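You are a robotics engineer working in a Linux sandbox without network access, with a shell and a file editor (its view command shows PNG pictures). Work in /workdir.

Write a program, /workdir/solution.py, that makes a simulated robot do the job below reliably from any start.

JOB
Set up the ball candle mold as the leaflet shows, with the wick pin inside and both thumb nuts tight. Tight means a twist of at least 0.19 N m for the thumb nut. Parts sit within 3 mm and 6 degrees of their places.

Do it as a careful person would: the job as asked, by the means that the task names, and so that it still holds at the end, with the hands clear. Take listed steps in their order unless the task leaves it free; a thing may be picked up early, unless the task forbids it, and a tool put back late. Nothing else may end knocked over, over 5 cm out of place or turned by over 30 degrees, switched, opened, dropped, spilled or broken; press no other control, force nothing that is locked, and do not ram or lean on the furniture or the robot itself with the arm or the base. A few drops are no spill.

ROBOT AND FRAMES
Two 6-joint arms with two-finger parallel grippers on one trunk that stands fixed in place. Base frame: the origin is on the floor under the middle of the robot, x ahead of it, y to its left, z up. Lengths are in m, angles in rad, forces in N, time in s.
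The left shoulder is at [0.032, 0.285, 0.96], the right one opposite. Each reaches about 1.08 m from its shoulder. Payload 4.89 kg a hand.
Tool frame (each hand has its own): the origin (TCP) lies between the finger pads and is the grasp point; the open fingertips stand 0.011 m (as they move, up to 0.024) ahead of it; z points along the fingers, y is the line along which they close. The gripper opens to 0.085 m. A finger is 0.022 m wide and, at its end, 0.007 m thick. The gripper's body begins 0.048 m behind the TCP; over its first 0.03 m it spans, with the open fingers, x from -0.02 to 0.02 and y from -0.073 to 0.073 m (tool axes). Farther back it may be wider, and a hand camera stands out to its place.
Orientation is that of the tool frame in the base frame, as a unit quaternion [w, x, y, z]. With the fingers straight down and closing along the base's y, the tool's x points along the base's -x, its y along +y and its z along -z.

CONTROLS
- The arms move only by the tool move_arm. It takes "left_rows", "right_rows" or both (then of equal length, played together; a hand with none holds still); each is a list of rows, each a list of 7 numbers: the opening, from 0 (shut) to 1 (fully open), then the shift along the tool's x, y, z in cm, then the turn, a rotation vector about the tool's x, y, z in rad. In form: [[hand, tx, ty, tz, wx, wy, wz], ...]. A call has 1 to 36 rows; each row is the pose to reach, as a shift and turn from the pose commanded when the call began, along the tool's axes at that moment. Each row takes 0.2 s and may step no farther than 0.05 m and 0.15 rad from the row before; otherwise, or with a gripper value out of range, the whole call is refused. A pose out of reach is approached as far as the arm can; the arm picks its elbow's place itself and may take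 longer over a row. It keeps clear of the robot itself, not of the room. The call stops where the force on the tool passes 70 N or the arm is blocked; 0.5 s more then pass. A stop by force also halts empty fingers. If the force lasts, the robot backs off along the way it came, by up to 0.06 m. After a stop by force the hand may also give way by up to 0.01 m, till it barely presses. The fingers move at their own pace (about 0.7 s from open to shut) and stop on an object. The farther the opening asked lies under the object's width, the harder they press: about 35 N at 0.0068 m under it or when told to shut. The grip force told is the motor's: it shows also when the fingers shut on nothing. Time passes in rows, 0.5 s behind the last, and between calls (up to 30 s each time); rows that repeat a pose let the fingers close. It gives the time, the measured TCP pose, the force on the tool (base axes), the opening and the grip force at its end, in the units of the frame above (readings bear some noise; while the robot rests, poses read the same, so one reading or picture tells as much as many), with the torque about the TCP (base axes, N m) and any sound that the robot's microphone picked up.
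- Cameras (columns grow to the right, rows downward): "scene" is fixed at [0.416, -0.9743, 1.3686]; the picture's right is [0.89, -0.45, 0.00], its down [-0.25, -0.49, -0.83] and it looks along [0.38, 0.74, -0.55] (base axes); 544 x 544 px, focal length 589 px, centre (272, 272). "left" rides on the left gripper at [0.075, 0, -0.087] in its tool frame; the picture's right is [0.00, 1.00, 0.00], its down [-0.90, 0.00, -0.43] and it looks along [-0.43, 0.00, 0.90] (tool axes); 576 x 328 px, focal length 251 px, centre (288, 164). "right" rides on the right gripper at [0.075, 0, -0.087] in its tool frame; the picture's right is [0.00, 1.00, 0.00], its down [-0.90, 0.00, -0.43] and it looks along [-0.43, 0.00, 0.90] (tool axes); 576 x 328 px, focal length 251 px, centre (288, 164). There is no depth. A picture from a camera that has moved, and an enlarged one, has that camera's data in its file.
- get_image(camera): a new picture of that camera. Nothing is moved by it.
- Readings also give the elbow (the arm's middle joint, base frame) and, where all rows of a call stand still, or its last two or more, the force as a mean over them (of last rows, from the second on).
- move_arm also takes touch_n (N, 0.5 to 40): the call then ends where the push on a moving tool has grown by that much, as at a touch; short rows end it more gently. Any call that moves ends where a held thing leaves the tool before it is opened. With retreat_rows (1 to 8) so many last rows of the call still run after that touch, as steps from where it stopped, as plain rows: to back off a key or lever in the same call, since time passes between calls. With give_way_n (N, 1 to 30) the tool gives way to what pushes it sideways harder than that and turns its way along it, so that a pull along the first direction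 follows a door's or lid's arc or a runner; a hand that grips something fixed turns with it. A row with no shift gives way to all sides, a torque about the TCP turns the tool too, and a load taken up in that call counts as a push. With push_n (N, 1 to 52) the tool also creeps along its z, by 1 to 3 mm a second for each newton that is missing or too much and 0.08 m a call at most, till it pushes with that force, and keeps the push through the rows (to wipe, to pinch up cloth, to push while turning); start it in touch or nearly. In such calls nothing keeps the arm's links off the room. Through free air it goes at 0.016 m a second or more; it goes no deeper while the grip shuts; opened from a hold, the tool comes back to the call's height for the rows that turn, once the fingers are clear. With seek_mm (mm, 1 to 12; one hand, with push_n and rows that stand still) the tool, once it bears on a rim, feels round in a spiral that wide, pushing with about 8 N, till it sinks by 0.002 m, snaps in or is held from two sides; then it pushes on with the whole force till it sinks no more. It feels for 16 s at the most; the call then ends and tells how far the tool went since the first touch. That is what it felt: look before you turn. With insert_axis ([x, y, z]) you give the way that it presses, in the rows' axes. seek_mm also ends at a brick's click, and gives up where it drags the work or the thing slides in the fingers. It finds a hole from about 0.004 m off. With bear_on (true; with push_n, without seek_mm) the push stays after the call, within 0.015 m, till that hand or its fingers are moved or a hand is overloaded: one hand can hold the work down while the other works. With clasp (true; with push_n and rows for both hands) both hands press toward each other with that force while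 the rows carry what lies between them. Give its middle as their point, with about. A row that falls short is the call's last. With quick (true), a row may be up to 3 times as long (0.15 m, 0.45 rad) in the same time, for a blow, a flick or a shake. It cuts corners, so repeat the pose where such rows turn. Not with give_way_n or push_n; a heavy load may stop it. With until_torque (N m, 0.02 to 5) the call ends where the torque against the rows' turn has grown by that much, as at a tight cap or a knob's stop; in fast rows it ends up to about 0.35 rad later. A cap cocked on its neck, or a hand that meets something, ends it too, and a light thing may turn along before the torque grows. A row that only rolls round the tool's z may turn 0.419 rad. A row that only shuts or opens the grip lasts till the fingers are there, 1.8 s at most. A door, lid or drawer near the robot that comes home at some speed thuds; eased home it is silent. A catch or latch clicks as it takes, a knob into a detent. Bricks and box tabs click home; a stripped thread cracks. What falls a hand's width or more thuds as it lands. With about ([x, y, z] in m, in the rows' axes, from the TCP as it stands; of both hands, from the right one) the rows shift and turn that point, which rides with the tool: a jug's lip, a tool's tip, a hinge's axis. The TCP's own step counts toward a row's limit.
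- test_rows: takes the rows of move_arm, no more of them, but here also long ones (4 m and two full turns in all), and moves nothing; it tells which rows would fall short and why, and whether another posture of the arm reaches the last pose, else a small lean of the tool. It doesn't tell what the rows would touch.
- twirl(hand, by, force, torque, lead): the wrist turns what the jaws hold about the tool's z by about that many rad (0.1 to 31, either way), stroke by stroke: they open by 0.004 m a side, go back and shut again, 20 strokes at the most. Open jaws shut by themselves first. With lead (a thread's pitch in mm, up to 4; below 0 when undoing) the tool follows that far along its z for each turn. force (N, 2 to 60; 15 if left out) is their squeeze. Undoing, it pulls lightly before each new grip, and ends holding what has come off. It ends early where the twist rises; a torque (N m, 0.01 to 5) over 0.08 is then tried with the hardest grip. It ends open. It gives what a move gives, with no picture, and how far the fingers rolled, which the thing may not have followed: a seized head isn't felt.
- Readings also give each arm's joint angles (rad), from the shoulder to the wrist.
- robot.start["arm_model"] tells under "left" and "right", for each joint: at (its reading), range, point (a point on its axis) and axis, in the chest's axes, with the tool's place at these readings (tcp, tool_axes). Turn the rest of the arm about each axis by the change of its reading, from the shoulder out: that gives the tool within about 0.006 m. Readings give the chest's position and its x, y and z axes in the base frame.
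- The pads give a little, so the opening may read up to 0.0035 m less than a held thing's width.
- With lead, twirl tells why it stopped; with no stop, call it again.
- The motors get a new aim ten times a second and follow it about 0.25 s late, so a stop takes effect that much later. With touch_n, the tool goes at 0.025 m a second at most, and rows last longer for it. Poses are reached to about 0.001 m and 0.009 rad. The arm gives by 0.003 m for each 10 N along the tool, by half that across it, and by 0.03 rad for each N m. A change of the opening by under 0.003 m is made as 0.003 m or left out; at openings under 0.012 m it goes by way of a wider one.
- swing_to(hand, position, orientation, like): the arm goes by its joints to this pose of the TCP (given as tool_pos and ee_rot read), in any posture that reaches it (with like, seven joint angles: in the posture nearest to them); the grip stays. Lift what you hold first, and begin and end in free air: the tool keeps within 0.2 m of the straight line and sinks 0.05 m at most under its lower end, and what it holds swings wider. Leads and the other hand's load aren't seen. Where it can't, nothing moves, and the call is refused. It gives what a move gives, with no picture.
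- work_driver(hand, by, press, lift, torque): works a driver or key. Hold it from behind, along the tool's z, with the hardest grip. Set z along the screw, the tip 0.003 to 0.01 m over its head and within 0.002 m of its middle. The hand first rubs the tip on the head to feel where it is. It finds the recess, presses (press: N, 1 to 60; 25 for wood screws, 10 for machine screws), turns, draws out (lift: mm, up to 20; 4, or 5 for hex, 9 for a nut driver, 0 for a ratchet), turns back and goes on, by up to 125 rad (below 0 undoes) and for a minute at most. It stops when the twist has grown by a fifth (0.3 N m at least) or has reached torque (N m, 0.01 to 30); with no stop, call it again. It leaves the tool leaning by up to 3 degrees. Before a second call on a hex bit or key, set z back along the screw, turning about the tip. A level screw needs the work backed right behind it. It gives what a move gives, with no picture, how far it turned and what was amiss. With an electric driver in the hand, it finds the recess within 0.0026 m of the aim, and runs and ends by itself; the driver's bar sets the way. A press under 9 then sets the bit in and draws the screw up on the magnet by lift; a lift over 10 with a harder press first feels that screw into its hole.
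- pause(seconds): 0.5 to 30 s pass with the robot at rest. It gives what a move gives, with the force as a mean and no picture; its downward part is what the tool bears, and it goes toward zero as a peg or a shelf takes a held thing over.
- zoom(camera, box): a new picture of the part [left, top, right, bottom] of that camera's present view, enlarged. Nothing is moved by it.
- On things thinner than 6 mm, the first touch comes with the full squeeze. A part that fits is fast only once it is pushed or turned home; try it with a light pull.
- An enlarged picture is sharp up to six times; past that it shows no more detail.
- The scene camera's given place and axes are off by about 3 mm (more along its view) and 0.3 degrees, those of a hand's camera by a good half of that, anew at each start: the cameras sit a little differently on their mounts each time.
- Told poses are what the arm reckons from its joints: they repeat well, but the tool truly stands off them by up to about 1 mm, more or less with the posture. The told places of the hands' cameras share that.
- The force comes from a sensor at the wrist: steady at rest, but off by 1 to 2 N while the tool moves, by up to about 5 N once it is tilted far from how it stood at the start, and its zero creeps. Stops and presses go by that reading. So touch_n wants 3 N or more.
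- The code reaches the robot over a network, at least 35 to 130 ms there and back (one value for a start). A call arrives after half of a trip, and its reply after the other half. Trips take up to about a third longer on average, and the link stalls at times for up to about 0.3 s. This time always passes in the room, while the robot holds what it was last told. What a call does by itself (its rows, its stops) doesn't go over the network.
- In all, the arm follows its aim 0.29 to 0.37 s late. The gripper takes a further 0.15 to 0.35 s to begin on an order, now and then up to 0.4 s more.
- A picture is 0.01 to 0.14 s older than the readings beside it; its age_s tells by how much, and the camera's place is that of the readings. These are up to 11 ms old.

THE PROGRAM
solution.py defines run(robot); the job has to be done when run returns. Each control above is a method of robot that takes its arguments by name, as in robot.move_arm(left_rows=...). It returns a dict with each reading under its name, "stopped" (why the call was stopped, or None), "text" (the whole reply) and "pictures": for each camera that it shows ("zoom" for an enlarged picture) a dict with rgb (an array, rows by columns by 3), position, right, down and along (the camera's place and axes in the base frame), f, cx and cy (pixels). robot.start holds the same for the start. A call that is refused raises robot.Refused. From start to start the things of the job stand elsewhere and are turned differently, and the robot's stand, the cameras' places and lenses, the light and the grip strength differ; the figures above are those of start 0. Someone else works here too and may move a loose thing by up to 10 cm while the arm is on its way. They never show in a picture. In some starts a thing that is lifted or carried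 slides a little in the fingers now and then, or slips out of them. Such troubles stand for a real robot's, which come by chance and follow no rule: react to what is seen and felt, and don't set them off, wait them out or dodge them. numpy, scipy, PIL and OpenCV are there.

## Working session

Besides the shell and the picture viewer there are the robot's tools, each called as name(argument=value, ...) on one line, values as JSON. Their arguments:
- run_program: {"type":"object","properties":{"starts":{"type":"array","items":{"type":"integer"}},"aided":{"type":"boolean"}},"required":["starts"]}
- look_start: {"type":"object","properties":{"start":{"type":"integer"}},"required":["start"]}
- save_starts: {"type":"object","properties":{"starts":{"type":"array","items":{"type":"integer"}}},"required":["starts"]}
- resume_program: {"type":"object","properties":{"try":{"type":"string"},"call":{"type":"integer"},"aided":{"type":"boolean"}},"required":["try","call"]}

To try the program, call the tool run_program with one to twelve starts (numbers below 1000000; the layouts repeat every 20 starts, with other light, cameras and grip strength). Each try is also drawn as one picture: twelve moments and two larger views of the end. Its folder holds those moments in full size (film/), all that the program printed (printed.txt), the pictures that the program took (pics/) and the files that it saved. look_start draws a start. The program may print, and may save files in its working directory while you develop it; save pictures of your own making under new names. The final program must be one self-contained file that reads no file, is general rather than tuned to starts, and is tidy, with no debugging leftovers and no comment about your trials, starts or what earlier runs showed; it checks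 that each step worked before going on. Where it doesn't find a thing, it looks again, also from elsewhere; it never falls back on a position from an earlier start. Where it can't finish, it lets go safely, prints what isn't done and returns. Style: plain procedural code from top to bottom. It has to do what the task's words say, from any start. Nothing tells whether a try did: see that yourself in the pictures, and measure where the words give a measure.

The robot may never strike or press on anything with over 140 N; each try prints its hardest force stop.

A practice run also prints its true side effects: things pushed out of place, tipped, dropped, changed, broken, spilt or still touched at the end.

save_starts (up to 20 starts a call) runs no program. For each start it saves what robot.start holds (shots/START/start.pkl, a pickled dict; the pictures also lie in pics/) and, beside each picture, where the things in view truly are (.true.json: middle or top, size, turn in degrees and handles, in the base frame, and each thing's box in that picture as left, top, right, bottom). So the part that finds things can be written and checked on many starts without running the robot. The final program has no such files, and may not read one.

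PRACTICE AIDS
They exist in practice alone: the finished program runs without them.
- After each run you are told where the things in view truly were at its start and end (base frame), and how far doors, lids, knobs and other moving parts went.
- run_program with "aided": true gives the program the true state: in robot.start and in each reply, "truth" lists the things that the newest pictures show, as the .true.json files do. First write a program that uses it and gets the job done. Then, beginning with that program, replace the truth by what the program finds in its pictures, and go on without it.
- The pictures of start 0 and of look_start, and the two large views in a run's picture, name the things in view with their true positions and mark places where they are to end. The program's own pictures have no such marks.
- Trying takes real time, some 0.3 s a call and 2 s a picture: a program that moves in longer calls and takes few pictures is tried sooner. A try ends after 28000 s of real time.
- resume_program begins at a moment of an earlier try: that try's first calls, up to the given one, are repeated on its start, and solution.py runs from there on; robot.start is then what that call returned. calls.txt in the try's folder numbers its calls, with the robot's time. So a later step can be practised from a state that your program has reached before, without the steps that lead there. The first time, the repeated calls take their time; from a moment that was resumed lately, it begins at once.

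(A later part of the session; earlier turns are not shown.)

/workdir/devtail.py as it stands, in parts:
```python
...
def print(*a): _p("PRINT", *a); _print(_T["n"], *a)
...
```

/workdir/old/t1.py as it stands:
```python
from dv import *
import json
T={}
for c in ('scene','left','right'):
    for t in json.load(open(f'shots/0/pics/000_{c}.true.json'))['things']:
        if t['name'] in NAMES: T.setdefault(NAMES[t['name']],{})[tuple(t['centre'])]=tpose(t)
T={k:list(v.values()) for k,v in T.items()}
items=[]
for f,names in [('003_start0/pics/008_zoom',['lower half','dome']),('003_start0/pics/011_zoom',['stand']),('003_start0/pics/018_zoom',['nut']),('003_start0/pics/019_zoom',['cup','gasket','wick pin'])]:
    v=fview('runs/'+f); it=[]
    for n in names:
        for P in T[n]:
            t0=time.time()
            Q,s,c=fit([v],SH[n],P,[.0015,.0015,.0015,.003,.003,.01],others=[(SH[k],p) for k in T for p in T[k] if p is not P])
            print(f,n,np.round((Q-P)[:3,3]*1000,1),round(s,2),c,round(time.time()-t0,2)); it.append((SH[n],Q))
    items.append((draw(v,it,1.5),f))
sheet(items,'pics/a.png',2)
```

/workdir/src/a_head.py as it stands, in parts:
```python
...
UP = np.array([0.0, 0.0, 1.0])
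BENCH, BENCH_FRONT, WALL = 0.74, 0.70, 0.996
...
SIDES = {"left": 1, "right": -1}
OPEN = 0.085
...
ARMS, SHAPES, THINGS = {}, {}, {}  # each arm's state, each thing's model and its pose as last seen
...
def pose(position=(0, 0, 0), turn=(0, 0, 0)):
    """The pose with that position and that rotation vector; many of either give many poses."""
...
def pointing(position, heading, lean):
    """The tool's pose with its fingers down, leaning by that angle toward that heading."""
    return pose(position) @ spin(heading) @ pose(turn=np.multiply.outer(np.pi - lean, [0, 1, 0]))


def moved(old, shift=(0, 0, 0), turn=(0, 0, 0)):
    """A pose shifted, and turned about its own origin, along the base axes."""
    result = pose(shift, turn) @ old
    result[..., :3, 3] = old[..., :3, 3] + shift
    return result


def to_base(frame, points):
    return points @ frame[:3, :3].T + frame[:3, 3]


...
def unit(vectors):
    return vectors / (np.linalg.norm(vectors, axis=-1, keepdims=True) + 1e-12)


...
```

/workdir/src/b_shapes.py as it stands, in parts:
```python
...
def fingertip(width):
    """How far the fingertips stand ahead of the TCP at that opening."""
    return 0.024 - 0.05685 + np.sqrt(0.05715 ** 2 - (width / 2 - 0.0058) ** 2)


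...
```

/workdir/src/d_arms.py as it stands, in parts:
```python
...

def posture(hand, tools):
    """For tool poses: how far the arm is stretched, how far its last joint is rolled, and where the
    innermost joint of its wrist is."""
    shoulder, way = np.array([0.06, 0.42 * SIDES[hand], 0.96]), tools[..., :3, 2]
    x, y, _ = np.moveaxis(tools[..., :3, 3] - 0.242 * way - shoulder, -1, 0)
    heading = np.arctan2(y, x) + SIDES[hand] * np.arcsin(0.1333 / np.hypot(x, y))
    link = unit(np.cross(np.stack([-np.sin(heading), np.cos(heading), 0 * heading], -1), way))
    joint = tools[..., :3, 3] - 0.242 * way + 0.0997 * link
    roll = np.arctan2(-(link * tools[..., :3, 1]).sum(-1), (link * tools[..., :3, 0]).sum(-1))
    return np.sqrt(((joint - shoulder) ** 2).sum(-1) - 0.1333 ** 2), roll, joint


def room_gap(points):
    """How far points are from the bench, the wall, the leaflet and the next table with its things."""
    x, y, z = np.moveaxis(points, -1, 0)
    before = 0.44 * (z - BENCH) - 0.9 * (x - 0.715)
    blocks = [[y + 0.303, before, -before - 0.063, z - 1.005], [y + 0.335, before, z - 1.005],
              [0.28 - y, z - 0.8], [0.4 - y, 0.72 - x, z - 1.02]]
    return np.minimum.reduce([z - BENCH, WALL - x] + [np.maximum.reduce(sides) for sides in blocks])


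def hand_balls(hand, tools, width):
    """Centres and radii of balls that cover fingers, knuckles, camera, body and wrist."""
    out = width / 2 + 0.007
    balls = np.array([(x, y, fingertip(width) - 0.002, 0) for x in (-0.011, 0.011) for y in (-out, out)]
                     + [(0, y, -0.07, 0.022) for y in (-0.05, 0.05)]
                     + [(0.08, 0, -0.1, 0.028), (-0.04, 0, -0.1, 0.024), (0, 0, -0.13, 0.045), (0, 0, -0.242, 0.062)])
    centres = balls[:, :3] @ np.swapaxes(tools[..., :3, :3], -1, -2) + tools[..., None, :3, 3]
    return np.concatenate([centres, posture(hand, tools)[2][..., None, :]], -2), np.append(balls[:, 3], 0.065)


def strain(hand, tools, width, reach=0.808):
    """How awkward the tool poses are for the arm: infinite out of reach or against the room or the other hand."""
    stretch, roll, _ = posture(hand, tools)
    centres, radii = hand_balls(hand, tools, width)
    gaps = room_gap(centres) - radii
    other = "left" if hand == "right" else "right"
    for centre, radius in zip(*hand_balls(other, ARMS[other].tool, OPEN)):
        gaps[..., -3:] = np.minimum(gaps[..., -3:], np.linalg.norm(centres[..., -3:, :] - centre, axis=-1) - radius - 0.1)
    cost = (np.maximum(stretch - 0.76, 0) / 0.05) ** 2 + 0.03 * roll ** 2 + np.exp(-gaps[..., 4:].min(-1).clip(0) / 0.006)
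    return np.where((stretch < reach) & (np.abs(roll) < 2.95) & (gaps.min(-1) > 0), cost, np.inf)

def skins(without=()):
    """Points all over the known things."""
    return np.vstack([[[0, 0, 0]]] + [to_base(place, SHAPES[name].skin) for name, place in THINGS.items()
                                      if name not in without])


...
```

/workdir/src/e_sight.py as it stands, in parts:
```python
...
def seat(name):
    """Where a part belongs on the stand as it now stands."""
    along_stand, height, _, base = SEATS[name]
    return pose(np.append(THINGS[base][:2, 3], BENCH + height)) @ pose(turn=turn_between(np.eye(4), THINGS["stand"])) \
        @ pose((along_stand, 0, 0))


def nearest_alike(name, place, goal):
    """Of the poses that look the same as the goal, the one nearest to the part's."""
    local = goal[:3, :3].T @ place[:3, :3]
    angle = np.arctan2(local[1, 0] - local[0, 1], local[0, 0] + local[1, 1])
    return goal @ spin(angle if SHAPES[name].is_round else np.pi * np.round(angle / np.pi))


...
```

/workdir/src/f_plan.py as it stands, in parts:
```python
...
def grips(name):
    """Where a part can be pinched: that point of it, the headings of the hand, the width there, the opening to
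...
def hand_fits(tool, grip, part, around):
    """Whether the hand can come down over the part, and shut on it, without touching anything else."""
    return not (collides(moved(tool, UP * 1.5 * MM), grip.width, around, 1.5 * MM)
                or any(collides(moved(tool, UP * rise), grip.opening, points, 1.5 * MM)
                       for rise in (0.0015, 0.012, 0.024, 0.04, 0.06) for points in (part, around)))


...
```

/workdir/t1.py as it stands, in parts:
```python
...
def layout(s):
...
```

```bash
    return best


def free_room(points, without):
    """How far, seen from above, points are from the bench's borders and from the known things."""
    free = np.pad(np.ones((146, 270), bool), 1)

    def cells(spots):
        index = np.int32((spots[..., :2] - [BENCH_FRONT, -0.3]) / 0.002).clip(0, np.array(free.shape) - 1)
        return index[..., 0], index[..., 1]

    free[cells(skins(without))] = False
    return 0.002 * ndimage.distance_transform_edt(free)[cells(points)]


def free_spots(name, turns):
    """Poses on the free bench for a part turned in each of those ways, and what speaks against each."""
    model = SHAPES[name]
    grid = np.mgrid[BENCH_FRONT + 0.05:WALL - 0.06:0.015, -0.26:0.22:0.015].reshape(2, -1).T
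    awkward = 3 * np.linalg.norm(grid - [0.78, -0.03], axis=1) \
        + 30 * np.maximum(posture("right", pointing(np.insert(grid, 2, 0.8, 1), 0, 0))[0] - 0.78, 0)
    goals, costs = [], []
    for turn in turns:
        points = to_base(turn, model.skin - model.middle)
        room = free_room(grid[:, None] + points[:150, :2], [name]).min(1)
        cost = np.where(room > 0.008, awkward + 0.03 / (room + MM) + RNG.uniform(0, 0.3, len(grid)), np.inf)
        for k in np.argsort(cost)[:5]:
            goals.append(pose([*grid[k], BENCH - points[:, 2].min()]) @ turn @ pose(-model.middle))
            costs.append(cost[k])
    return np.array(goals), np.array(costs)


def plan_on_bench(name):
    """A way to stand a part upright on the free bench, or else to lay it with its top toward the robot."""
    place, spins = THINGS[name], spin(np.arange(24) * np.pi / 12)
    lying = [pose(turn=tilt * np.array([np.sin(heading), -np.cos(heading), 0])) @ turn
             for tilt in SHAPES[name].rests[:1] for heading in (-0.4, 0, 0.4) for turn in spins]
    for turns in (spins, lying * (tilt_of(place) > 0.5)):
        if len(turns):
            goals, costs = free_spots(name, turns)
            way = plan(name, moved(goals, UP * release_gap(name)), costs, 0.03)
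            if way:
                return way
    raise Setback(f"there is no way to take the {name}")


def release_gap(name):
    """The thin gasket is let go from a little above its place, since the fingertips reach below it."""
    return 0.005 * (name == "gasket")


def coming_height(name):
    """From how high over its seat a part is lowered."""
    _, height, entry, _ = SEATS[name]
    return (PIN_TIP - height if name in ("gasket", "dome", "cup") else entry) + 0.01


def plan_to_seat(name):
    turns = spin(np.arange(24) * np.pi / 12 if SHAPES[name].is_round else np.array([0, np.pi]))
    return plan(name, moved(seat(name), UP * release_gap(name)) @ turns, np.zeros(len(turns)), coming_height(name),
                to_turn=name in NUTS)


def stud_excess(stands):
    """By how much the studs lie too far off for the right hand to work on them upright, or too near the wall."""
    studs = (stands[..., None, :, :] @ pose([(STUD, 0, 0.105), (-STUD, 0, 0.105)]))[..., :3, 3]
    return np.maximum(posture("right", pointing(studs, 0, 0))[0] - 0.806, studs[..., 0] - WALL + 0.104).max(-1)


def plan_stand_move(riders):
    """The least slide of the stand, by its lower half, that brings both studs within reach."""
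    stand = THINGS["stand"]
    x, y, angle = np.mgrid[-0.14:0.001:0.004, -0.08:0.081:0.004, -0.9:0.91:0.05].reshape(3, -1)
    stands = moved(stand, np.column_stack([x, y, 0 * x]), np.outer(angle, UP))
    border = along(level(oblong(-75, 75, -45, 45), 0), 10)[0] * MM
    room = free_room(border @ np.swapaxes(stands[:, :3, :3], 1, 2) + stands[:, None, :3, 3], ["stand", *riders]).min(1)
    cost = (np.hypot(x, y) / 0.045) ** 4 + (angle / 0.45) ** 4 + 0.002 / (room + MM)
    cost[(room < 0.006) | (stud_excess(stands) > -0.003)] = np.inf
    best = np.argsort(cost)[:5]
    way = plan("lower half", stands[best] @ np.linalg.inv(stand) @ THINGS["lower half"], cost[best], 0.03, ["stand", *riders])
    if not way:
        raise Setback("there is no way to bring the stand within reach")
    return way
E
cat > src/g_job.py <<'E'


# ---------------------------------------------------------------- handling the parts

def reach_for(robot, name, way):
    """Puts the open fingers round a part, looking at it from just above and again before they shut."""
    hand, arm, grip = way.hand, ARMS[way.hand], way.grip
    arm.grip, arm.held = grip, way.held
    travel(robot, hand, moved(THINGS[name] @ np.linalg.inv(way.held), way.lift), grip.opening)
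    before = THINGS[name]
    score, THINGS[name] = refine(look_at(robot, [name]), name, before)
    tool = THINGS[name] @ np.linalg.inv(way.held)
    if score < FAIR or apart(before, THINGS[name])[0] > 0.006 or apart(before, THINGS[name])[1] > 0.25:
        raise Setback(f"the {name} is not where it was")
    settle(robot, hand, moved(tool, UP * 0.025))
    if collides(moved(tool, -UP * MM), grip.width, skins([name]), MM) or hand_balls(hand, tool, grip.width)[0][:4, 2].min() < BENCH + 0.004:
        tool = moved(tool, -UP * 0.003)
    touched = follow(robot, hand, [moved(tool, UP * 0.008)], 0.004, touch_n=5) or follow(robot, hand, [tool], 0.0015, touch_n=4)
    if touched and arm.tool[2, 3] > tool[2, 3] + 0.0055:
        raise Setback(f"the fingers have met something on the way to the {name}")
    before = THINGS[name]
    score, THINGS[name] = refine(look_at(robot, [name]), name, before, 0.0015)
    if score < FAIR or apart(before, THINGS[name])[0] > 0.004:
        raise Setback(f"the {name} has moved")


def take(robot, name, way):
    """Grips a part and checks that the fingers hold it."""
    arm = ARMS[way.hand]
    reach_for(robot, name, way)
    set_fingers(robot, way.hand, 0)
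    if abs(arm.width - way.grip.width) > min(0.004, 0.6 * way.grip.width):
        raise Setback(f"the fingers have not got hold of the {name}")
    arm.load, arm.held = name, np.linalg.inv(arm.tool) @ THINGS[name]
    arm.held[1, 3] -= to_base(arm.held, way.grip.point)[1]


def release(robot, hand):
    arm = ARMS[hand]
    THINGS[arm.load], arm.load = arm.tool @ arm.held, None
    set_fingers(robot, hand, arm.grip.opening)


def measure_load(robot, hand, bases):
    """Sees how the part now lies in the hand, and where the things are that it is to sit on."""
    arm, name = ARMS[hand], ARMS[hand].load
    guess = THINGS[name] = arm.tool @ arm.held
    views = look_at(robot, [name, *bases])
    for base in bases:
        score, place = refine(views, base, THINGS[base], 0.0015)
        if score > FAIR:
            THINGS[base] = place
        elif base == "stand":
            raise Setback("the stand is not where it was")
    best, pinch = 0, pose(to_base(guess, arm.grip.point), turn_between(np.eye(4), arm.tool))
    for scale, tries in ((1, 60), (3, 300), (5, 300)):
        if best < SURE:
            slack = scale * np.array([0.002, 0.0005, 0.002, 0.02, 0.06, 0.04])
            place, score = fit(views, SHAPES[name], guess, slack, others_than(name), pinch, tries)
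            if score > 1.1 * best:
                best, THINGS[name] = score, place
    if best < FAIR:
        raise Setback(f"the {name} cannot be made out in the hand")
    arm.held = np.linalg.inv(arm.tool) @ THINGS[name]


def line_up(robot, hand, goal, height, bases):
    """Brings the held part, by sight, to that height straight over a goal given in the stand's frame, or
    over its seat. Gives the tool's pose with the part down there."""
    arm, name = ARMS[hand], ARMS[hand].load
    for _ in range(4):
        measure_load(robot, hand, bases)
        place = nearest_alike(name, THINGS[name], moved(seat(name), UP * release_gap(name)) if goal is None else goal)
        tool = place @ np.linalg.inv(arm.held)
        if not np.isfinite(strain(hand, np.array([tool, moved(tool, UP * height)]), arm.width, 0.816)).all() \
                or collides(moved(tool, UP * 0.003), arm.width, skins([name]), 0) or name in NUTS and bases and tool[2, 2] > -0.99:
            raise Setback(f"the {name} lies badly in the hand")
        distance, angle = apart(THINGS[name], moved(place, UP * height))
        settle(robot, hand, moved(tool, UP * height))
        if distance < 0.004 and angle < 0.06:
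            return tool
    raise Setback(f"the {name} keeps shifting in the hand")


def set_down(robot, hand, goal):
    """Sets the held part down on the bench."""
    arm = ARMS[hand]
    travel(robot, hand, moved(goal, UP * 0.02) @ np.linalg.inv(arm.held))
    tool = line_up(robot, hand, goal, 0.02, [])
    follow(robot, hand, [moved(tool, -UP * 0.004)], 0.0015, touch_n=4)
    release(robot, hand)


def start_thread(robot, hand):
    """Turns the held nut on the stud's tip under a light push. Tells whether it then withstands a light pull."""
    arm = ARMS[hand]
    start, axis = arm.tool, pose((arm.tool @ arm.held)[:3, 3])
    turning = axis @ spin(-np.arange(18) * 0.125) @ np.linalg.inv(axis) @ start
    follow(robot, hand, turning[1:], push_n=4)
    if follow(robot, hand, [moved(arm.tool, UP * 0.005)], 0.001, touch_n=6):
        return True
    follow(robot, hand, moved(turning[::-1], UP * 0.008))
    return False


def put_in_seat(robot, hand, goal):
    """Lowers the held part into its seat by touch, and lets go once it is seen or felt to sit there."""
    arm, name = ARMS[hand], ARMS[hand].load
    bases, height, entry = list(dict.fromkeys(["stand", SEATS[name][3]])), coming_height(name), SEATS[name][2] + 0.006
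    travel(robot, hand, moved(goal, UP * height) @ np.linalg.inv(arm.held))
    if height > entry + 0.01:
        settle(robot, hand, moved(line_up(robot, hand, None, height, bases), UP * entry))
        height = entry
    for attempt in range(5):
        tool = line_up(robot, hand, None, height, bases)
        if attempt:
            tool = moved(tool, 0.8 * MM * spin(2.4 * attempt)[:3, 0])
            settle(robot, hand, moved(tool, UP * height))
        follow(robot, hand, [moved(tool, -UP * (0.001 if release_gap(name) else 0.004))], 0.0015, touch_n=4)
        if name in NUTS:
            sits = start_thread(robot, hand)
        else:
            measure_load(robot, hand, bases)
            sits = is_seated(name, THINGS[name], 0.002 + release_gap(name))
        if sits:
            return release(robot, hand)
        follow(robot, hand, [moved(arm.tool, UP * (tool[2, 3] + height - arm.tool[2, 3]))], 0.005)
    raise Setback(f"the {name} will not go into its seat")


def let_go(robot, hand):
    """After a setback: puts down what the hand still holds, on the free bench if it can, and goes home."""
    arm = ARMS[hand]
    try:
        if arm.load:
            name, place = arm.load, arm.tool @ arm.held
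            turn = pose(turn=turn_between(np.eye(4), nearest_alike(name, place, np.eye(4)) if tilt_of(place) < 0.6 else place))
            goals, costs = free_spots(name, spin(np.array([-1, -0.5, 0, 0.5, 1])) @ turn)
            tools = moved(goals, UP * release_gap(name)) @ np.linalg.inv(arm.held)
            costs = costs + strain(hand, moved(tools, UP * 0.02), arm.grip.opening)
            for k in np.argsort(costs):
                if arm.load and np.isfinite(costs[k]) and not collides(moved(tools[k], UP * 0.01), arm.grip.opening, skins([name]), 0.003):
                    travel(robot, hand, moved(tools[k], UP * 0.02))
                    break
            follow(robot, hand, [moved(arm.tool, UP * (BENCH - 0.003 - arm.tool[2, 3]))], 0.002, touch_n=4)
    except Setback as why:
        print(why)
    if arm.load:
        release(robot, hand)
    elif arm.opening == 0:
        set_fingers(robot, hand, arm.grip.opening)
    try:
        go_home(robot, hand)
    except Setback:
        follow(robot, hand, [moved(arm.tool, [-0.03, 0, 0.1]), *glide(hand, moved(arm.tool, [-0.03, 0, 0.1]), home(hand), 0)], touch_n=15)
        set_fingers(robot, hand, OPEN)


# ---------------------------------------------------------------- the job

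def lies_over(name, points):
    """Whether a part lies over any of the points, or close beside them."""
    if name not in THINGS:
        return False
    skin = to_base(THINGS[name], SHAPES[name].skin)
    distance, nearest = cKDTree(points[:, :2]).query(skin[:, :2])
    return ((distance < 0.004) & (skin[:, 2] > points[nearest, 2])).any()


def move_part(robot, name):
    """Takes a part to its seat, or, where that can't be done as it lies, to a better place on the bench. Later
    parts that lie in its way are set aside first."""
    look_elsewhere(robot, name)
    model = SHAPES[name]
    needed = np.vstack([to_base(place, model.skin) for place in (THINGS[name], seat(name))])
    in_way = [other for other in PARTS[PARTS.index(name) + 1:] if lies_over(other, needed)]
    way = None if in_way else plan_to_seat(name)
    if way:
        take(robot, name, way)
        put_in_seat(robot, way.hand, way.goal)
    else:
        name = in_way[-1] if in_way else name
        way = plan_on_bench(name)
        take(robot, name, way)
        set_down(robot, way.hand, way.goal)
    go_home(robot, way.hand)


def slide_stand(robot, seated):
    """Slides the stand nearer, holding it by the lower half."""
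    way = plan_stand_move(seated)
    arm = ARMS[way.hand]
    take(robot, "lower half", way)
    arm.load, start, end = None, arm.tool, way.goal @ np.linalg.inv(arm.held)
    follow(robot, way.hand, [moved(end, UP * (start - end)[2, 3])], 0.003, touch_n=25)
    set_fingers(robot, way.hand, way.grip.opening)
    for name in ["stand", *seated]:
        THINGS[name] = arm.tool @ np.linalg.inv(start) @ THINGS[name]
    go_home(robot, way.hand)


def tighten(robot, name):
    """Turns a nut till it takes the twist. Tells whether it did so at once, being tight already."""
    way = plan(name, THINGS[name][None], np.zeros(1), 0, to_turn=True)
    if not way:
        raise Setback(f"the {name} cannot be reached")
    reach_for(robot, name, way)
    rolled = 0
    for _ in range(4):
        reply = note(robot.twirl(hand=way.hand, by=18, lead=1.0, torque=TWIST))
        rolled += abs(reply["fingers rolled"])
        if reply["stopped"]:
            break
    THINGS[name] = moved(THINGS[name], -UP * min(rolled / (2 * np.pi) * MM, THINGS[name][2, 3] - BENCH - 0.055))
    go_home(robot, way.hand)
    return "torque asked for" in (reply["stopped"] or "") and rolled < 2 and THINGS[name][2, 3] < BENCH + 0.0575


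def run(robot):
    THINGS.clear()
    SHAPES.update(make_shapes())
    for hand in SIDES:
        ARMS[hand] = SimpleNamespace(offset=np.zeros(3), home_offset=np.zeros(3), mount=np.eye(4), opening=OPEN, load=None)
    note(robot.start)
    for hand, arm in ARMS.items():
        picture = robot.start["pictures"][hand]
        arm.lens, arm.f = np.linalg.inv(arm.tool) @ camera_of(picture), picture["f"]
        arm.frame = np.array(picture["rgb"].shape[1::-1], float)
    calibrated, seated, loose, setbacks = False, [], list(NUTS), []
    for _ in range(60):
        try:
            for hand in ARMS:
                go_home(robot, hand)
            if not calibrated:
                calibrate(robot)
                calibrated = True
            seated = survey(robot, seated)
            if NUTS[1] not in seated:
                loose = list(NUTS)
            if seated and loose and stud_excess(THINGS["stand"]) > 0.002:
                slide_stand(robot, seated)
            elif NUTS[1] in seated and loose:
                loose = loose[1:] + ([] if tighten(robot, loose[0]) else loose[:1])
            elif len(seated) < len(PARTS):
                move_part(robot, PARTS[len(seated)])
            else:
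                print("The mold is set up.")
                return
        except (Setback, robot.Refused) as why:
            print(f"Setback: {why}")
            setbacks.append(str(why))
            for hand in ARMS:
                let_go(robot, hand)
            if setbacks.count(str(why)) > 5:
                break
    print("Not done:", ", ".join([f"placing the {name}" for name in PARTS if name not in seated]
                                 + [f"tightening the {name}" for name in loose]))
E
python - <<'E'
s=open('/workdir/src/c_vision.py').read()
s=s.replace('''def behind(eye, points, things):''','''def in_core(model, points):
    """Which points, in a thing's own frame, lie well inside it."""
    cells = np.clip(np.int32((points - model.low) / (0.5 * MM) + 0.5), 0, np.array(model.core.shape) - 1)
    return model.core[cells[..., 0], cells[..., 1], cells[..., 2]]


def behind(eye, points, things):''')
s=s.replace('''        starts, slopes = to_frame(place, points[near]) - model.low, ways[near] @ place[:3, :3]
        cells = np.int32((starts[:, None] + slopes[:, None] * steps) / (0.5 * MM) + 0.5)
        hidden[near] = model.core[tuple(np.clip(cells, 0, np.array(model.core.shape) - 1).T)].any(0)
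''','''        starts, slopes = to_frame(place, points[near]), ways[near] @ place[:3, :3]
        hidden[near] = in_core(model, starts[:, None] + slopes[:, None] * steps).any(1)
''')
a=s.index('def colour_share'); b=s.index('def search(views')
s=s[:a]+'''def plausibility(views, model, place, others):
    """Less than 1 for a pose that lies inside other things, or where the thing's colour doesn't show."""
    points = to_base(place, model.middle + 0.93 * (model.skin[:200] - model.middle))
    inside = np.any([points[:, 2] < BENCH - 0.002] + [in_core(other, to_frame(at, points)) for other, at in others], 0)
    hits = np.concatenate([lookup(view, view.colours[model.colour], points[visible(view, points, others)])
                           for view in views])
    coloured = 1 if model.colour in (None, "steel") else hits.sum() / (len(hits) + 1)
    return min(1, coloured / 0.7) * np.interp(inside.mean(), [0.2, 0.4], [1, 0])


'''+s[b:]
s=s.replace("score * min(1, colour_share(views, model, place, others) / 0.7)","score * plausibility(views, model, place, others)")
s=s.replace("0.012 if max(tilts) == 0 else model.size / 2","max(0.012, model.size / 2)")
s=s.replace("@ pose(turn=spin * UP)\n            for tilt in tilts for spin in spins","@ spin(angle)\n            for tilt in tilts for angle in spins")
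open('/workdir/src/c_vision.py','w').write(s)
E
cat > devtail.py <<'E'


# ======== development logging (not part of the final program)
import pickle as _pk, time as _tm, traceback as _tb
_f = open("out.txt", "w"); _T = {"t": 0, "n": 0, "truth": [], "t0": _tm.time()}; _LOG = []; _VIEWS = []
np.set_printoptions(precision=1, suppress=True, linewidth=200)
_N = {'stand': 'mold stand', 'lower half': 'lower mold half', 'wick pin': 'wick pin', 'gasket': 'red gasket', 'dome': 'domed mold half', 'first nut': 'thumb nut', 'second nut': 'thumb nut', 'cup': 'yellow pouring cup', 'board': 'parts board'}
def _p(*a): _f.write("[%d %.0f] " % (_T["n"], _T["t"]) + " ".join(str(x) for x in a) + "\n"); _f.flush()
_print = print
def print(*a): _p("PRINT", *a); _print(_T["n"], *a)
def _ps(P): return "(%.1f %.1f %.1f y%.0f t%.1f)" % (*(P[:3, 3] * 1e3), np.degrees(np.arctan2(P[1, 0], P[0, 0])), np.degrees(tilt_of(P)))
def _err(name, P):
    L = [t for t in _T["truth"] if t["name"] == _N[name]]
    if not L: return ""
    sk = to_base(P, SHAPES[name].skin); H = {"stand": 62, "lower half": 34, "wick pin": 108, "gasket": 3, "dome": 42, "cup": 35, "board": 15}.get(name, 26) * MM
    c = to_base(P, UP * H / 2); t = min(L, key=lambda t: np.linalg.norm(c - t["centre"]))
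    per = 180 if not SHAPES[name].is_round else 1e-9
    return "err %s y%.0f T%d" % ((c - t["centre"]) * 1e3, (np.degrees(np.arctan2(P[1, 0], P[0, 0])) - t["yaw"] + per / 2) % per - per / 2, t["tilt"])
class _Spy:
    def __init__(s, robot): s.r = robot; s.start = robot.start; s.Refused = robot.Refused
    def __getattr__(s, name):
        def f(**kw):
            kw = _fault(s, name, kw)
            r = getattr(s.r, name)(**kw); _T["n"] += 1; _T["t"] = r.get("t", _T["t"])
            if r.get("truth"): _T["truth"] = r["truth"] + ([t for t in _T["truth"] if t["name"] not in [u["name"] for u in r["truth"]]])
            h = kw.get("hand") or ("left" if "left_rows" in kw else "right")
            if name != "zoom":
                _LOG.append(("call", _T["n"], name, kw, {k: v for k, v in r.items() if k not in ("pictures", "truth")}))
                if r["stopped"] or name == "twirl" or "sound" in r["text"] or "push_n" in kw:
                    _p("   ", name, h, "F", r.get(h + "_contact_force"), "M", r.get(h + "_moment"), "w", r.get(h + "_opening"), r.get("fingers rolled", ""), (r["stopped"] or "")[:75], r.get("sound", ""))
            else: _T["pic"] = r["pictures"]["zoom"]
            return r
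        return f
def _fault(s, name, kw):
    return kw
def _wrap(fn, after):
    g = globals()[fn]
    def w(*a, **k):
        t0 = _tm.process_time(); r = g(*a, **k); after(r, _tm.process_time() - t0, *a, **k); return r
    globals()[fn] = w
def _ids(views): return [v.n for v in views]
def _look(v, dt, robot, hand, pts):
    v.n = _T["n"]; _LOG.append(("view", v.n, hand, {k: x for k, x in _T["pic"].items() if k != "rgb"}, v.camera.copy(), v.hands, dict(THINGS), list(_T["truth"])))
_wrap("look", _look)
def _refine(r, dt, views, name, guess, slack=0.003):
    _LOG.append(("refine", _T["n"], _ids(views), name, guess, slack, r, dict(THINGS))); _p("  refine", name, "%.2f" % r[0], _ps(r[1]), _err(name, r[1]))
_wrap("refine", _refine)
_wrap("search", lambda r, dt, views, model, region, tilts, others: _p("  search", region, np.round(tilts[:2], 1), ["%.2f" % s for s in sorted([s for s, _ in r])[::-1][:3]], "%.0fs" % dt))
_wrap("fit_mount", lambda r, dt, *a: _p("mount", r[0][:3, 3] * 1e3, turn_between(np.eye(4), r[0]) * 1e3, _ps(r[1]), "%.2f" % r[2]))
_wrap("calibrate", lambda r, dt, *a: _p("offsets", [(a.offset * 1e3, a.home_offset * 1e3) for a in ARMS.values()]))
_wrap("survey", lambda r, dt, *a: (_p("SURVEY", len(r), "%.0fs cpu, %.0fs real" % (dt, _tm.time() - _T["t0"])), _LOG.append(("survey", _T["n"], r, dict(THINGS)))))
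def _plan(r, dt, name, *a, **k):
    if r:
        tool = THINGS[name] @ np.linalg.inv(r.held); end = r.goal @ np.linalg.inv(r.held)
        _p("PLAN", name, r.hand, "cost %.2f" % r.cost, "pt", r.grip.point * 1e3, "tool", _ps(tool), "end", _ps(end), "goal", _ps(r.goal), "%.0fs" % dt)
    else: _p("PLAN", name, None, "%.0fs" % dt)
_wrap("plan", _plan)
_fit0 = fit
def fit(views, model, guess, slack, others=(), frame=None, tries=60):
    r = _fit0(views, model, guess, slack, others, frame, tries)
    if frame is not None:
        name = [a.load for a in ARMS.values() if a.load][0]
        _LOG.append(("held", _T["n"], _ids(views), name, guess, slack, frame, r, dict(THINGS)))
        _p("  held", name, "%.2f" % r[1], _ps(r[0]), "moved", (r[0] - guess)[:3, 3] * 1e3, "%.1f deg" % np.degrees(apart(guess, r[0])[1]), _err(name, r[0]))
    return r
_wrap("take", lambda r, dt, robot, name, way: _p("TOOK", name, ARMS[way.hand].width))
_wrap("release", lambda r, dt, robot, hand: _p("RELEASED"))
_run0 = run
def run(robot):
    try: _run0(_Spy(robot))
    except Exception: _p(_tb.format_exc()); _print(_tb.format_exc()[-600:])
    finally: _pk.dump(_LOG, open("log2.pkl", "wb")); _print("real %.0fs" % (_tm.time() - _T["t0"]))
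E
cat > build.py <<'E'
import sys,glob
s=''.join(open(f).read() for f in sorted(glob.glob('/workdir/src/*.py')))
if 'final' not in sys.argv:
    s+=open('/workdir/devtail.py').read()
    for a in sys.argv[1:]: s+=open(a).read()
open('/workdir/solution.py','w').write(s); compile(s,'solution.py','exec'); print(len(s.split('\n')),'lines')
E
python build.py
cat > t1.py <<'E'
import glob,pickle,time,json
for f in sorted(glob.glob('/workdir/src/*.py')): exec(open(f).read())
np.set_printoptions(precision=3,suppress=True,linewidth=170)
SHAPES.update(make_shapes())
for h in SIDES: ARMS[h]=SimpleNamespace(offset=np.zeros(3),tool=home(h),load=None,width=OPEN,opening=OPEN)
L=pickle.load(open('runs/011_start15/log.pkl','rb'))
for e in L[1::9]:
    r=e['r']
    if 'left_ee_rot' in r:
        note(r)
        for h in SIDES:
            s,roll,_=posture(h,ARMS[h].tool); q=r[h+'_joint angles']; print(h,'%.3f %.3f'%(s,roll),'%.3f'%np.sqrt(.425**2+.3922**2+2*.425*.3922*np.cos(q[3])),q[6])
for h in SIDES: ARMS[h].tool=home(h)
N={'mold stand':'stand','lower mold half':'lower half','wick pin':'wick pin','red gasket':'gasket','domed mold half':'dome','yellow pouring cup':'cup'}
def layout(s):
    THINGS.clear(); nuts=[]
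    for c in ['scene','left','right']:
        for t in json.load(open(f'shots/{s}/pics/000_{c}.true.json'))['things']:
            P=pose([*t['centre'][:2],t['foot_top_z'][0]],[0,0,np.radians(t['yaw'])])
            if t['name'] in N: THINGS[N[t['name']]]=P
    g=THINGS['gasket']; g=nearest_alike('gasket',np.eye(4),g); B=g@pose((0,0.029,0)); B[2,3]=BENCH; THINGS['board']=B
    THINGS['first nut']=B@pose((-0.075,0.0485,0.005)); THINGS['second nut']=B@pose((-0.033,0.0485,0.005))
    st=THINGS['stand']; THINGS['stand']=st@spin(np.pi*(st[1,0]<0))
def d(P): return '(%.3f %.3f h%.0f l%.0f)'%(P[0,3],P[1,3],np.degrees(np.arctan2(-P[1,0],-P[0,0])),180-np.degrees(tilt_of(P)))
if __name__=='__main__':
  for s in range(20):
    layout(s); out=[]; t0=time.time()
    for name in PARTS:
        w=plan_to_seat(name)
        out.append('%s %.1f l%.0f'%(w.hand[0],w.cost,180-np.degrees(tilt_of(w.goal@np.linalg.inv(w.held)))) if w else 'NONE '+name)
        if w and name=='gasket': out.append(d(THINGS[name]@np.linalg.inv(w.held)))
        THINGS[name]=nearest_alike(name,w.goal,seat(name)) if w else seat(name)
        if name=='lower half' and stud_excess(THINGS['stand'])>0.002:
            w=plan_stand_move([name]); M=w.goal@np.linalg.inv(THINGS[name]); st=THINGS['stand']
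            for n in ('stand',name): THINGS[n]=M@THINGS[n]
            out.append('MOVE %.0f %.0f'%(apart(st,THINGS['stand'])[0]*1e3,np.degrees(apart(st,THINGS['stand'])[1])))
    print(s,' | '.join(out),'%.0fs'%(time.time()-t0))
E
python t1.py
```

```text
1268 lines
left 0.562 -0.112 0.562 0.11
right 0.605 0.040 0.605 0.038
left 0.717 0.619 0.717 -0.621
right 0.561 0.116 0.560 0.115
left 0.562 -0.109 0.562 0.108
right 0.756 1.227 0.756 1.225
left 0.562 -0.109 0.562 0.108
right 0.693 0.425 0.693 0.424
left 0.562 -0.109 0.562 0.108
right 0.642 0.256 0.641 0.255
0 l 0.1 l7 | r 0.1 l7 | r 3.8 l45 | (0.863 -0.214 h-18 l45) | l 0.1 l15 | r 1.2 l0 | r 0.0 l0 | r 0.1 l7 1s
1 l 0.1 l7 | r 0.0 l0 | r 0.8 l15 | (0.907 -0.231 h1 l15) | l 0.1 l7 | r 0.1 l0 | r 0.0 l0 | r 0.1 l7 0s
2 l 0.1 l7 | MOVE 16 6 | r 0.0 l7 | r 3.8 l45 | (0.874 -0.199 h-18 l45) | l 0.1 l15 | r 1.4 l0 | r 0.0 l0 | r 0.2 l15 1s
3 l 0.1 l7 | r 0.0 l0 | r 1.0 l15 | (0.755 -0.253 h1 l15) | l 0.2 l15 | r 0.2 l0 | r 0.0 l0 | r 0.0 l0 0s
4 l 0.2 l15 | MOVE 14 3 | r 0.1 l7 | r 3.8 l45 | (0.849 -0.207 h-18 l45) | l 0.2 l15 | r 1.4 l0 | r 0.6 l0 | r 0.1 l7 1s
5 l 0.1 l7 | r 0.0 l0 | r 0.8 l15 | (0.898 -0.229 h4 l15) | l 0.2 l15 | r 0.6 l0 | r 0.0 l0 | r 0.1 l7 0s
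6 l 0.1 l7 | r 0.1 l0 | r 1.7 l24 | (0.765 -0.238 h-0 l24) | l 0.1 l7 | r 0.0 l0 | r 0.0 l0 | r 0.0 l0 0s
7 r 0.4 l24 | MOVE 47 20 | r 0.1 l7 | r 3.8 l45 | (0.849 -0.207 h-18 l45) | l 0.2 l15 | r 1.5 l0 | r 0.0 l0 | r 0.1 l7 1s
8 l 0.1 l7 | r 0.1 l7 | r 0.5 l7 | (0.780 -0.219 h1 l7) | l 0.2 l15 | r 1.9 l0 | r 0.1 l0 | r 0.1 l7 0s
9 l 0.1 l7 | r 0.0 l7 | r 1.0 l0 | (0.887 -0.224 h2 l0) | l 0.2 l15 | r 1.7 l0 | r 0.0 l0 | r 0.1 l7 0s
10 l 0.6 l15 | MOVE 37 11 | r 0.0 l7 | r 1.2 l7 | (0.891 -0.233 h1 l7) | l 0.2 l15 | r 1.5 l0 | r 0.0 l0 | r 0.1 l7 1s
11 r 0.3 l15 | MOVE 43 23 | r 0.1 l7 | r 3.7 l45 | (0.875 -0.217 h-15 l45) | l 0.2 l15 | r 1.5 l0 | r 0.0 l0 | r 0.2 l15 1s
12 l 0.1 l0 | r 0.0 l0 | r 0.4 l15 | (0.760 -0.220 h-7 l15) | l 0.1 l7 | r 0.4 l0 | r 0.0 l0 | r 0.0 l7 0s
13 l 0.2 l7 | MOVE 20 6 | r 0.1 l0 | r 1.1 l15 | (0.915 -0.236 h-1 l15) | l 0.1 l7 | r 1.4 l0 | r 0.0 l0 | r 0.1 l7 1s
14 l 0.1 l7 | r 0.0 l0 | r 3.7 l45 | (0.857 -0.211 h-16 l45) | l 0.2 l15 | r 0.3 l0 | r 0.0 l0 | r 0.1 l7 1s
15 l 0.1 l7 | r 0.0 l0 | r 3.8 l45 | (0.864 -0.212 h-19 l45) | l 0.1 l7 | r 0.2 l0 | r 0.0 l0 | r 0.2 l15 0s
16 l 0.2 l15 | MOVE 14 3 | r 0.1 l7 | r 3.9 l45 | (0.851 -0.205 h-16 l45) | l 0.2 l15 | r 1.5 l0 | r 1.2 l0 | r 0.2 l15 1s
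17 l 0.2 l15 | MOVE 29 11 | r 0.0 l0 | r 1.5 l15 | (0.905 -0.237 h1 l15) | l 0.2 l7 | r 1.4 l0 | r 0.0 l0 | r 0.0 l7 1s
18 l 0.1 l7 | r 0.0 l0 | r 3.8 l45 | (0.857 -0.211 h-19 l45) | l 0.1 l7 | r 0.1 l0 | r 0.0 l0 | r 0.1 l7 0s
19 l 0.1 l7 | r 0.1 l7 | r 3.8 l45 | (0.849 -0.207 h-18 l45) | l 0.2 l15 | r 1.6 l0 | r 0.0 l0 | r 0.1 l7 1s
```

```bash
cd /workdir && python - <<'E'
s=open('src/d_arms.py').read()
a=s.index('def posture'); b=s.index('def skins')
s=s[:a]+'''def posture(hand, tools):
    """For tool poses: how far the arm is stretched, how far its last joint is rolled, and points along
    the wrist's housing, from the hand to the forearm."""
    shoulder, way = np.array([0.06, 0.42 * SIDES[hand], 0.96]), tools[..., :3, 2]
    wrist = tools[..., :3, 3] - 0.242 * way
    x, y, _ = np.moveaxis(wrist - shoulder, -1, 0)
    heading = np.arctan2(y, x) + SIDES[hand] * np.arcsin(0.1333 / np.hypot(x, y))
    across = np.stack([-np.sin(heading), np.cos(heading), 0 * heading], -1)
    link = unit(np.cross(across, way))
    housing = np.stack([wrist] + [wrist + 0.0997 * link + offset * SIDES[hand] * across for offset in (0, 0.07, 0.1333)], -2)
    roll = np.arctan2(-(link * tools[..., :3, 1]).sum(-1), (link * tools[..., :3, 0]).sum(-1))
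    return np.linalg.norm(housing[..., -1, :] - shoulder, axis=-1), roll, housing


def room_gap(points):
    """How far points are from the bench, the wall, the leaning leaflet and the next table with its things."""
    x, y, z = np.moveaxis(points, -1, 0)
    before = 0.44 * (z - BENCH) - 0.9 * (x - 0.715)
    blocks = [[y + 0.303, np.abs(before + 0.032) - 0.032, z - 1.005], [y + 0.335, before, z - 1.005],
              [0.28 - y, z - 0.8], [0.4 - y, 0.72 - x, z - 1.02]]
    return np.minimum.reduce([z - BENCH, WALL - x] + [np.linalg.norm(np.maximum(sides, 0), axis=0) for sides in blocks])


def hand_balls(hand, tools, width):
    """Centres and radii of balls that cover the fingertips' corners, knuckles, camera, body and wrist."""
    out = width / 2 + 0.007
    balls = np.array([(x, y, fingertip(width) - 0.002, 0) for x in (-0.011, 0.011) for y in (-out, out)]
                     + [(0, y, -0.07, 0.022) for y in (-0.05, 0.05)]
                     + [(0.08, 0, -0.1, 0.028), (-0.04, 0, -0.1, 0.024), (0, 0, -0.13, 0.043)])
    centres = balls[:, :3] @ np.swapaxes(tools[..., :3, :3], -1, -2) + tools[..., None, :3, 3]
    return np.concatenate([centres, posture(hand, tools)[2]], -2), np.append(balls[:, 3], [0.055] * 4)


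def strain(hand, tools, width, reach=0.808):
    """How awkward the tool poses are for the arm: infinite out of reach or against the room or the other hand."""
    stretch, roll, _ = posture(hand, tools)
    centres, radii = hand_balls(hand, tools, width)
    gaps = room_gap(centres) - radii
    other = "left" if hand == "right" else "right"
    nearest = cKDTree(hand_balls(other, ARMS[other].tool, OPEN)[0]).query(centres[..., 8:11, :])[0].min(-1)
    cost = (np.maximum(stretch - 0.76, 0) / 0.05) ** 2 + 0.03 * roll ** 2 + np.exp(-gaps[..., 4:].min(-1).clip(0) / 0.006)
    return np.where((stretch < reach) & (np.abs(roll) < 2.95) & (gaps.min(-1) > 0) & (nearest > 0.11), cost, np.inf)


'''+s[b:]
open('src/d_arms.py','w').write(s)
E
python t1.py | tail -20
```

```text
0 l 0.1 l7 | r 0.1 l7 | r 3.8 l45 | (0.863 -0.214 h-18 l45) | l 0.2 l15 | r 1.2 l0 | r 0.0 l0 | r 0.6 l24 1s
1 l 0.1 l7 | r 0.1 l0 | r 0.5 l15 | (0.907 -0.231 h1 l15) | l 0.1 l7 | r 0.1 l0 | r 0.0 l0 | r 0.4 l24 0s
2 l 0.2 l7 | MOVE 16 6 | r 0.0 l7 | r 3.8 l45 | (0.874 -0.199 h-18 l45) | l 0.2 l15 | r 1.4 l0 | r 0.1 l0 | r 0.9 l34 1s
3 l 0.1 l7 | r 0.0 l0 | r 1.0 l15 | (0.755 -0.253 h1 l15) | l 0.2 l15 | r 0.2 l0 | r 0.0 l0 | r 0.1 l7 0s
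4 l 0.2 l15 | MOVE 13 0 | r 0.1 l7 | r 1.8 l15 | (0.901 -0.243 h-0 l15) | l 0.3 l15 | r 1.5 l0 | r 0.5 l0 | r 0.4 l24 1s
5 l 0.1 l7 | r 0.0 l0 | r 0.4 l15 | (0.898 -0.229 h4 l15) | l 0.2 l15 | r 0.6 l0 | r 0.0 l0 | r 0.3 l15 0s
6 l 0.1 l7 | r 0.1 l0 | r 1.2 l0 | (0.881 -0.238 h-0 l0) | l 0.1 l7 | r 0.0 l0 | r 0.0 l0 | r 0.2 l15 0s
7 r 0.4 l24 | MOVE 47 20 | r 0.1 l7 | r 0.9 l15 | (0.901 -0.243 h-0 l15) | l 0.3 l15 | r 1.5 l0 | r 0.0 l0 | r 0.4 l24 1s
8 l 0.1 l7 | r 0.1 l7 | r 0.5 l7 | (0.780 -0.219 h1 l7) | l 0.2 l15 | r 1.9 l0 | r 0.1 l0 | r 0.2 l15 0s
9 l 0.1 l7 | r 0.0 l7 | r 0.8 l7 | (0.884 -0.224 h2 l7) | l 0.2 l15 | r 1.7 l0 | r 0.0 l0 | r 0.2 l15 0s
10 l 0.5 l24 | MOVE 37 11 | r 0.0 l7 | r 0.9 l7 | (0.891 -0.233 h1 l7) | l 0.3 l15 | r 1.5 l0 | r 0.0 l0 | r 0.3 l15 1s
11 r 0.2 l15 | MOVE 43 23 | r 0.1 l7 | r 3.7 l45 | (0.875 -0.217 h-15 l45) | l 0.2 l15 | r 1.5 l0 | r 0.0 l0 | r 0.8 l34 1s
12 l 0.1 l0 | r 0.0 l0 | r 0.3 l7 | (0.763 -0.220 h-7 l7) | l 0.1 l7 | r 0.4 l0 | r 0.0 l0 | r 0.1 l15 0s
13 l 0.2 l7 | MOVE 20 6 | r 0.1 l0 | r 0.6 l15 | (0.915 -0.236 h-1 l15) | l 0.1 l7 | r 1.4 l0 | r 0.0 l0 | r 0.5 l24 1s
14 l 0.2 l7 | r 0.0 l0 | r 1.3 l15 | (0.910 -0.245 h2 l15) | l 0.2 l15 | r 0.3 l0 | r 0.0 l0 | r 0.5 l24 0s
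15 l 0.1 l7 | r 0.0 l0 | r 1.4 l15 | (0.916 -0.249 h-1 l15) | l 0.1 l7 | r 0.2 l0 | r 0.0 l0 | r 0.6 l24 0s
16 l 0.2 l15 | MOVE 14 3 | r 0.1 l7 | r 2.1 l15 | (0.904 -0.239 h2 l15) | l 0.4 l15 | r 1.5 l0 | r 1.2 l0 | r 0.4 l24 1s
17 l 0.2 l15 | MOVE 29 11 | r 0.0 l0 | r 0.5 l15 | (0.905 -0.237 h1 l15) | l 0.2 l7 | r 1.4 l0 | r 0.0 l0 | r 0.5 l24 1s
18 l 0.1 l7 | r 0.0 l0 | r 1.3 l15 | (0.909 -0.248 h-1 l15) | l 0.1 l7 | r 0.1 l0 | r 0.0 l0 | r 0.4 l24 0s
19 l 0.1 l7 | r 0.1 l7 | r 1.1 l15 | (0.901 -0.243 h-0 l15) | l 0.2 l15 | r 1.6 l0 | r 0.0 l0 | r 0.4 l24 0s
```

```bash
cd /workdir && sed -i 's/np.append(balls\[:, 3\], \[0.055\] \* 4)/np.append(balls[:, 3], [0.046, 0.05, 0.05, 0.05])/' src/d_arms.py && cat > t2.py <<'E'
from t1 import *
for s in (0,2,11):
    layout(s); THINGS['lower half']=seat('lower half'); THINGS['wick pin']=seat('wick pin')
    P=nearest_alike('gasket',np.eye(4),THINGS['gasket']); P=THINGS['gasket']; g=max(grips('gasket')[:2],key=lambda g:to_base(P,g.point)[0])
    for lean in (0.26,0.42):
        T=P@pointing(g.point,0 if P[0,0]>0 else np.pi,lean)@pose(UP*(g.depth-fingertip(g.width)))
        for r in (0,0.03):
            c,rad=hand_balls('right',moved(T,UP*r),g.opening); print(s,lean,r,((room_gap(c)-rad)*1e3).round()[4:],hand_fits(T,g,to_base(P,SHAPES['gasket'].skin),skins(['gasket'])))
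E
python t2.py; python t1.py | tail -20 | cut -d'|' -f3-5 | grep l45
```

```text
left 0.562 -0.112 0.562 0.11
right 0.605 0.040 0.605 0.038
left 0.717 0.619 0.717 -0.621
right 0.561 0.116 0.560 0.115
left 0.562 -0.109 0.562 0.108
right 0.756 1.227 0.756 1.225
left 0.562 -0.109 0.562 0.108
right 0.693 0.425 0.693 0.424
left 0.562 -0.109 0.562 0.108
right 0.642 0.256 0.641 0.255
0 0.26 0 [13. 77. 25. 44. 12.  7. 35. 17. 14.] True
0 0.26 0.03 [13. 77. 25. 44. 10. 17. 47. 31. 28.] True
0 0.42 0 [13. 76. 25. 47. 10. 12. 50. 35. 32.] True
0 0.42 0.03 [ 9. 86. 25. 39. 10. 22. 62. 48. 45.] True
2 0.26 0 [28. 66. 40. 33. 29. 22. 36.  6.  2.] True
2 0.26 0.03 [28. 66. 40. 33. 26. 30. 46. 20. 16.] True
2 0.42 0 [28. 76. 40. 53. 25. 23. 49. 24. 20.] True
2 0.42 0.03 [23. 80. 40. 53. 25. 30. 60. 37. 33.] True
11 0.26 0 [12. 66. 19. 30. 15.  3. 23.  5.  2.] True
11 0.26 0.03 [12. 66. 19. 30. 10. 14. 34. 18. 16.] True
11 0.42 0 [11. 76. 18. 51.  8.  3. 37. 23. 20.] True
11 0.42 0.03 [11. 79. 18. 46.  7. 11. 49. 36. 34.] True
```

```bash
cd /workdir && python build.py
```

```text
1269 lines
```

run_program(starts=[2], aided=true)

```text
start 2: the program ran to its end; ended at 1072 s after 697 calls; force stops 0; side effects: none; picture: runs/013_start2/film.png
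truly, at the start (base frame, m): mold stand middle [0.852, -0.015, 0.771], turned -97.0 degrees; lower mold half middle [0.784, 0.157, 0.757], turned -86.0 degrees; wick pin middle [0.885, -0.157, 0.799], turned -90.0 degrees; red gasket middle [0.877, -0.235, 0.755], turned 0.0 degrees; domed mold half middle [0.911, 0.159, 0.761], turned -100.0 degrees; yellow pouring cup middle [0.937, -0.157, 0.762], turned -90.0 degrees; thumb nut middle [0.844, -0.157, 0.758], turned -90.0 degrees; thumb nut middle [0.802, -0.157, 0.758], turned -90.0 degrees; wick bar middle [0.628, 0.314, 0.746], turned 0.0 degrees; wick bar middle [0.628, 0.361, 0.746], turned 0.0 degrees; wick bar middle [0.628, 0.408, 0.746], turned 0.0 degrees; parts board middle [0.877, -0.206, 0.748], turned -90.0 degrees; wick bar middle [0.628, 0.455, 0.746], turned 0.0 degrees; leaflet middle [0.844, -0.516, 0.873], turned -89.0 degrees
truly, at the end (base frame, m): mold stand middle [0.839, -0.018, 0.771], turned -92.0 degrees; lower mold half middle [0.839, -0.017, 0.771], turned -92.0 degrees; wick pin middle [0.839, -0.017, 0.811], turned -74.0 degrees; red gasket middle [0.84, -0.017, 0.79], turned 88.0 degrees; domed mold half middle [0.911, 0.159, 0.761], turned -100.0 degrees; yellow pouring cup middle [0.937, -0.157, 0.762], turned -90.0 degrees; thumb nut middle [0.844, -0.157, 0.758], turned -90.0 degrees; thumb nut middle [0.802, -0.157, 0.758], turned -90.0 degrees; wick bar middle [0.628, 0.314, 0.746], turned 0.0 degrees; wick bar middle [0.628, 0.361, 0.746], turned 0.0 degrees; wick bar middle [0.628, 0.408, 0.746], turned 0.0 degrees; parts board middle [0.877, -0.206, 0.748], turned -90.0 degrees; wick bar middle [0.628, 0.455, 0.746], turned 0.0 degrees; leaflet middle [0.844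, -0.516, 0.873], turned -89.0 degrees; red wick stopper middle [0.683, 0.525, 0.746], turned -90.0 degrees; red wick stopper middle [0.733, 0.525, 0.746], turned -90.0 degrees
612 Setback: there is no way to take the gasket
623 Setback: the fingers have met something on the way to the lower half
637 Setback: the fingers have met something on the way to the lower half
651 Setback: the fingers have met something on the way to the lower half
665 Setback: the fingers have met something on the way to the lower half
680 Setback: the fingers have met something on the way to the lower half
694 Setback: the fingers have met something on the way to the lower half
697 Not done: placing the lower half, placing the wick pin, placing the gasket, placing the dome, placing the first nut, placing the second nut, placing the cup, tightening the first nut, tightening the second nut
real 1168s
```

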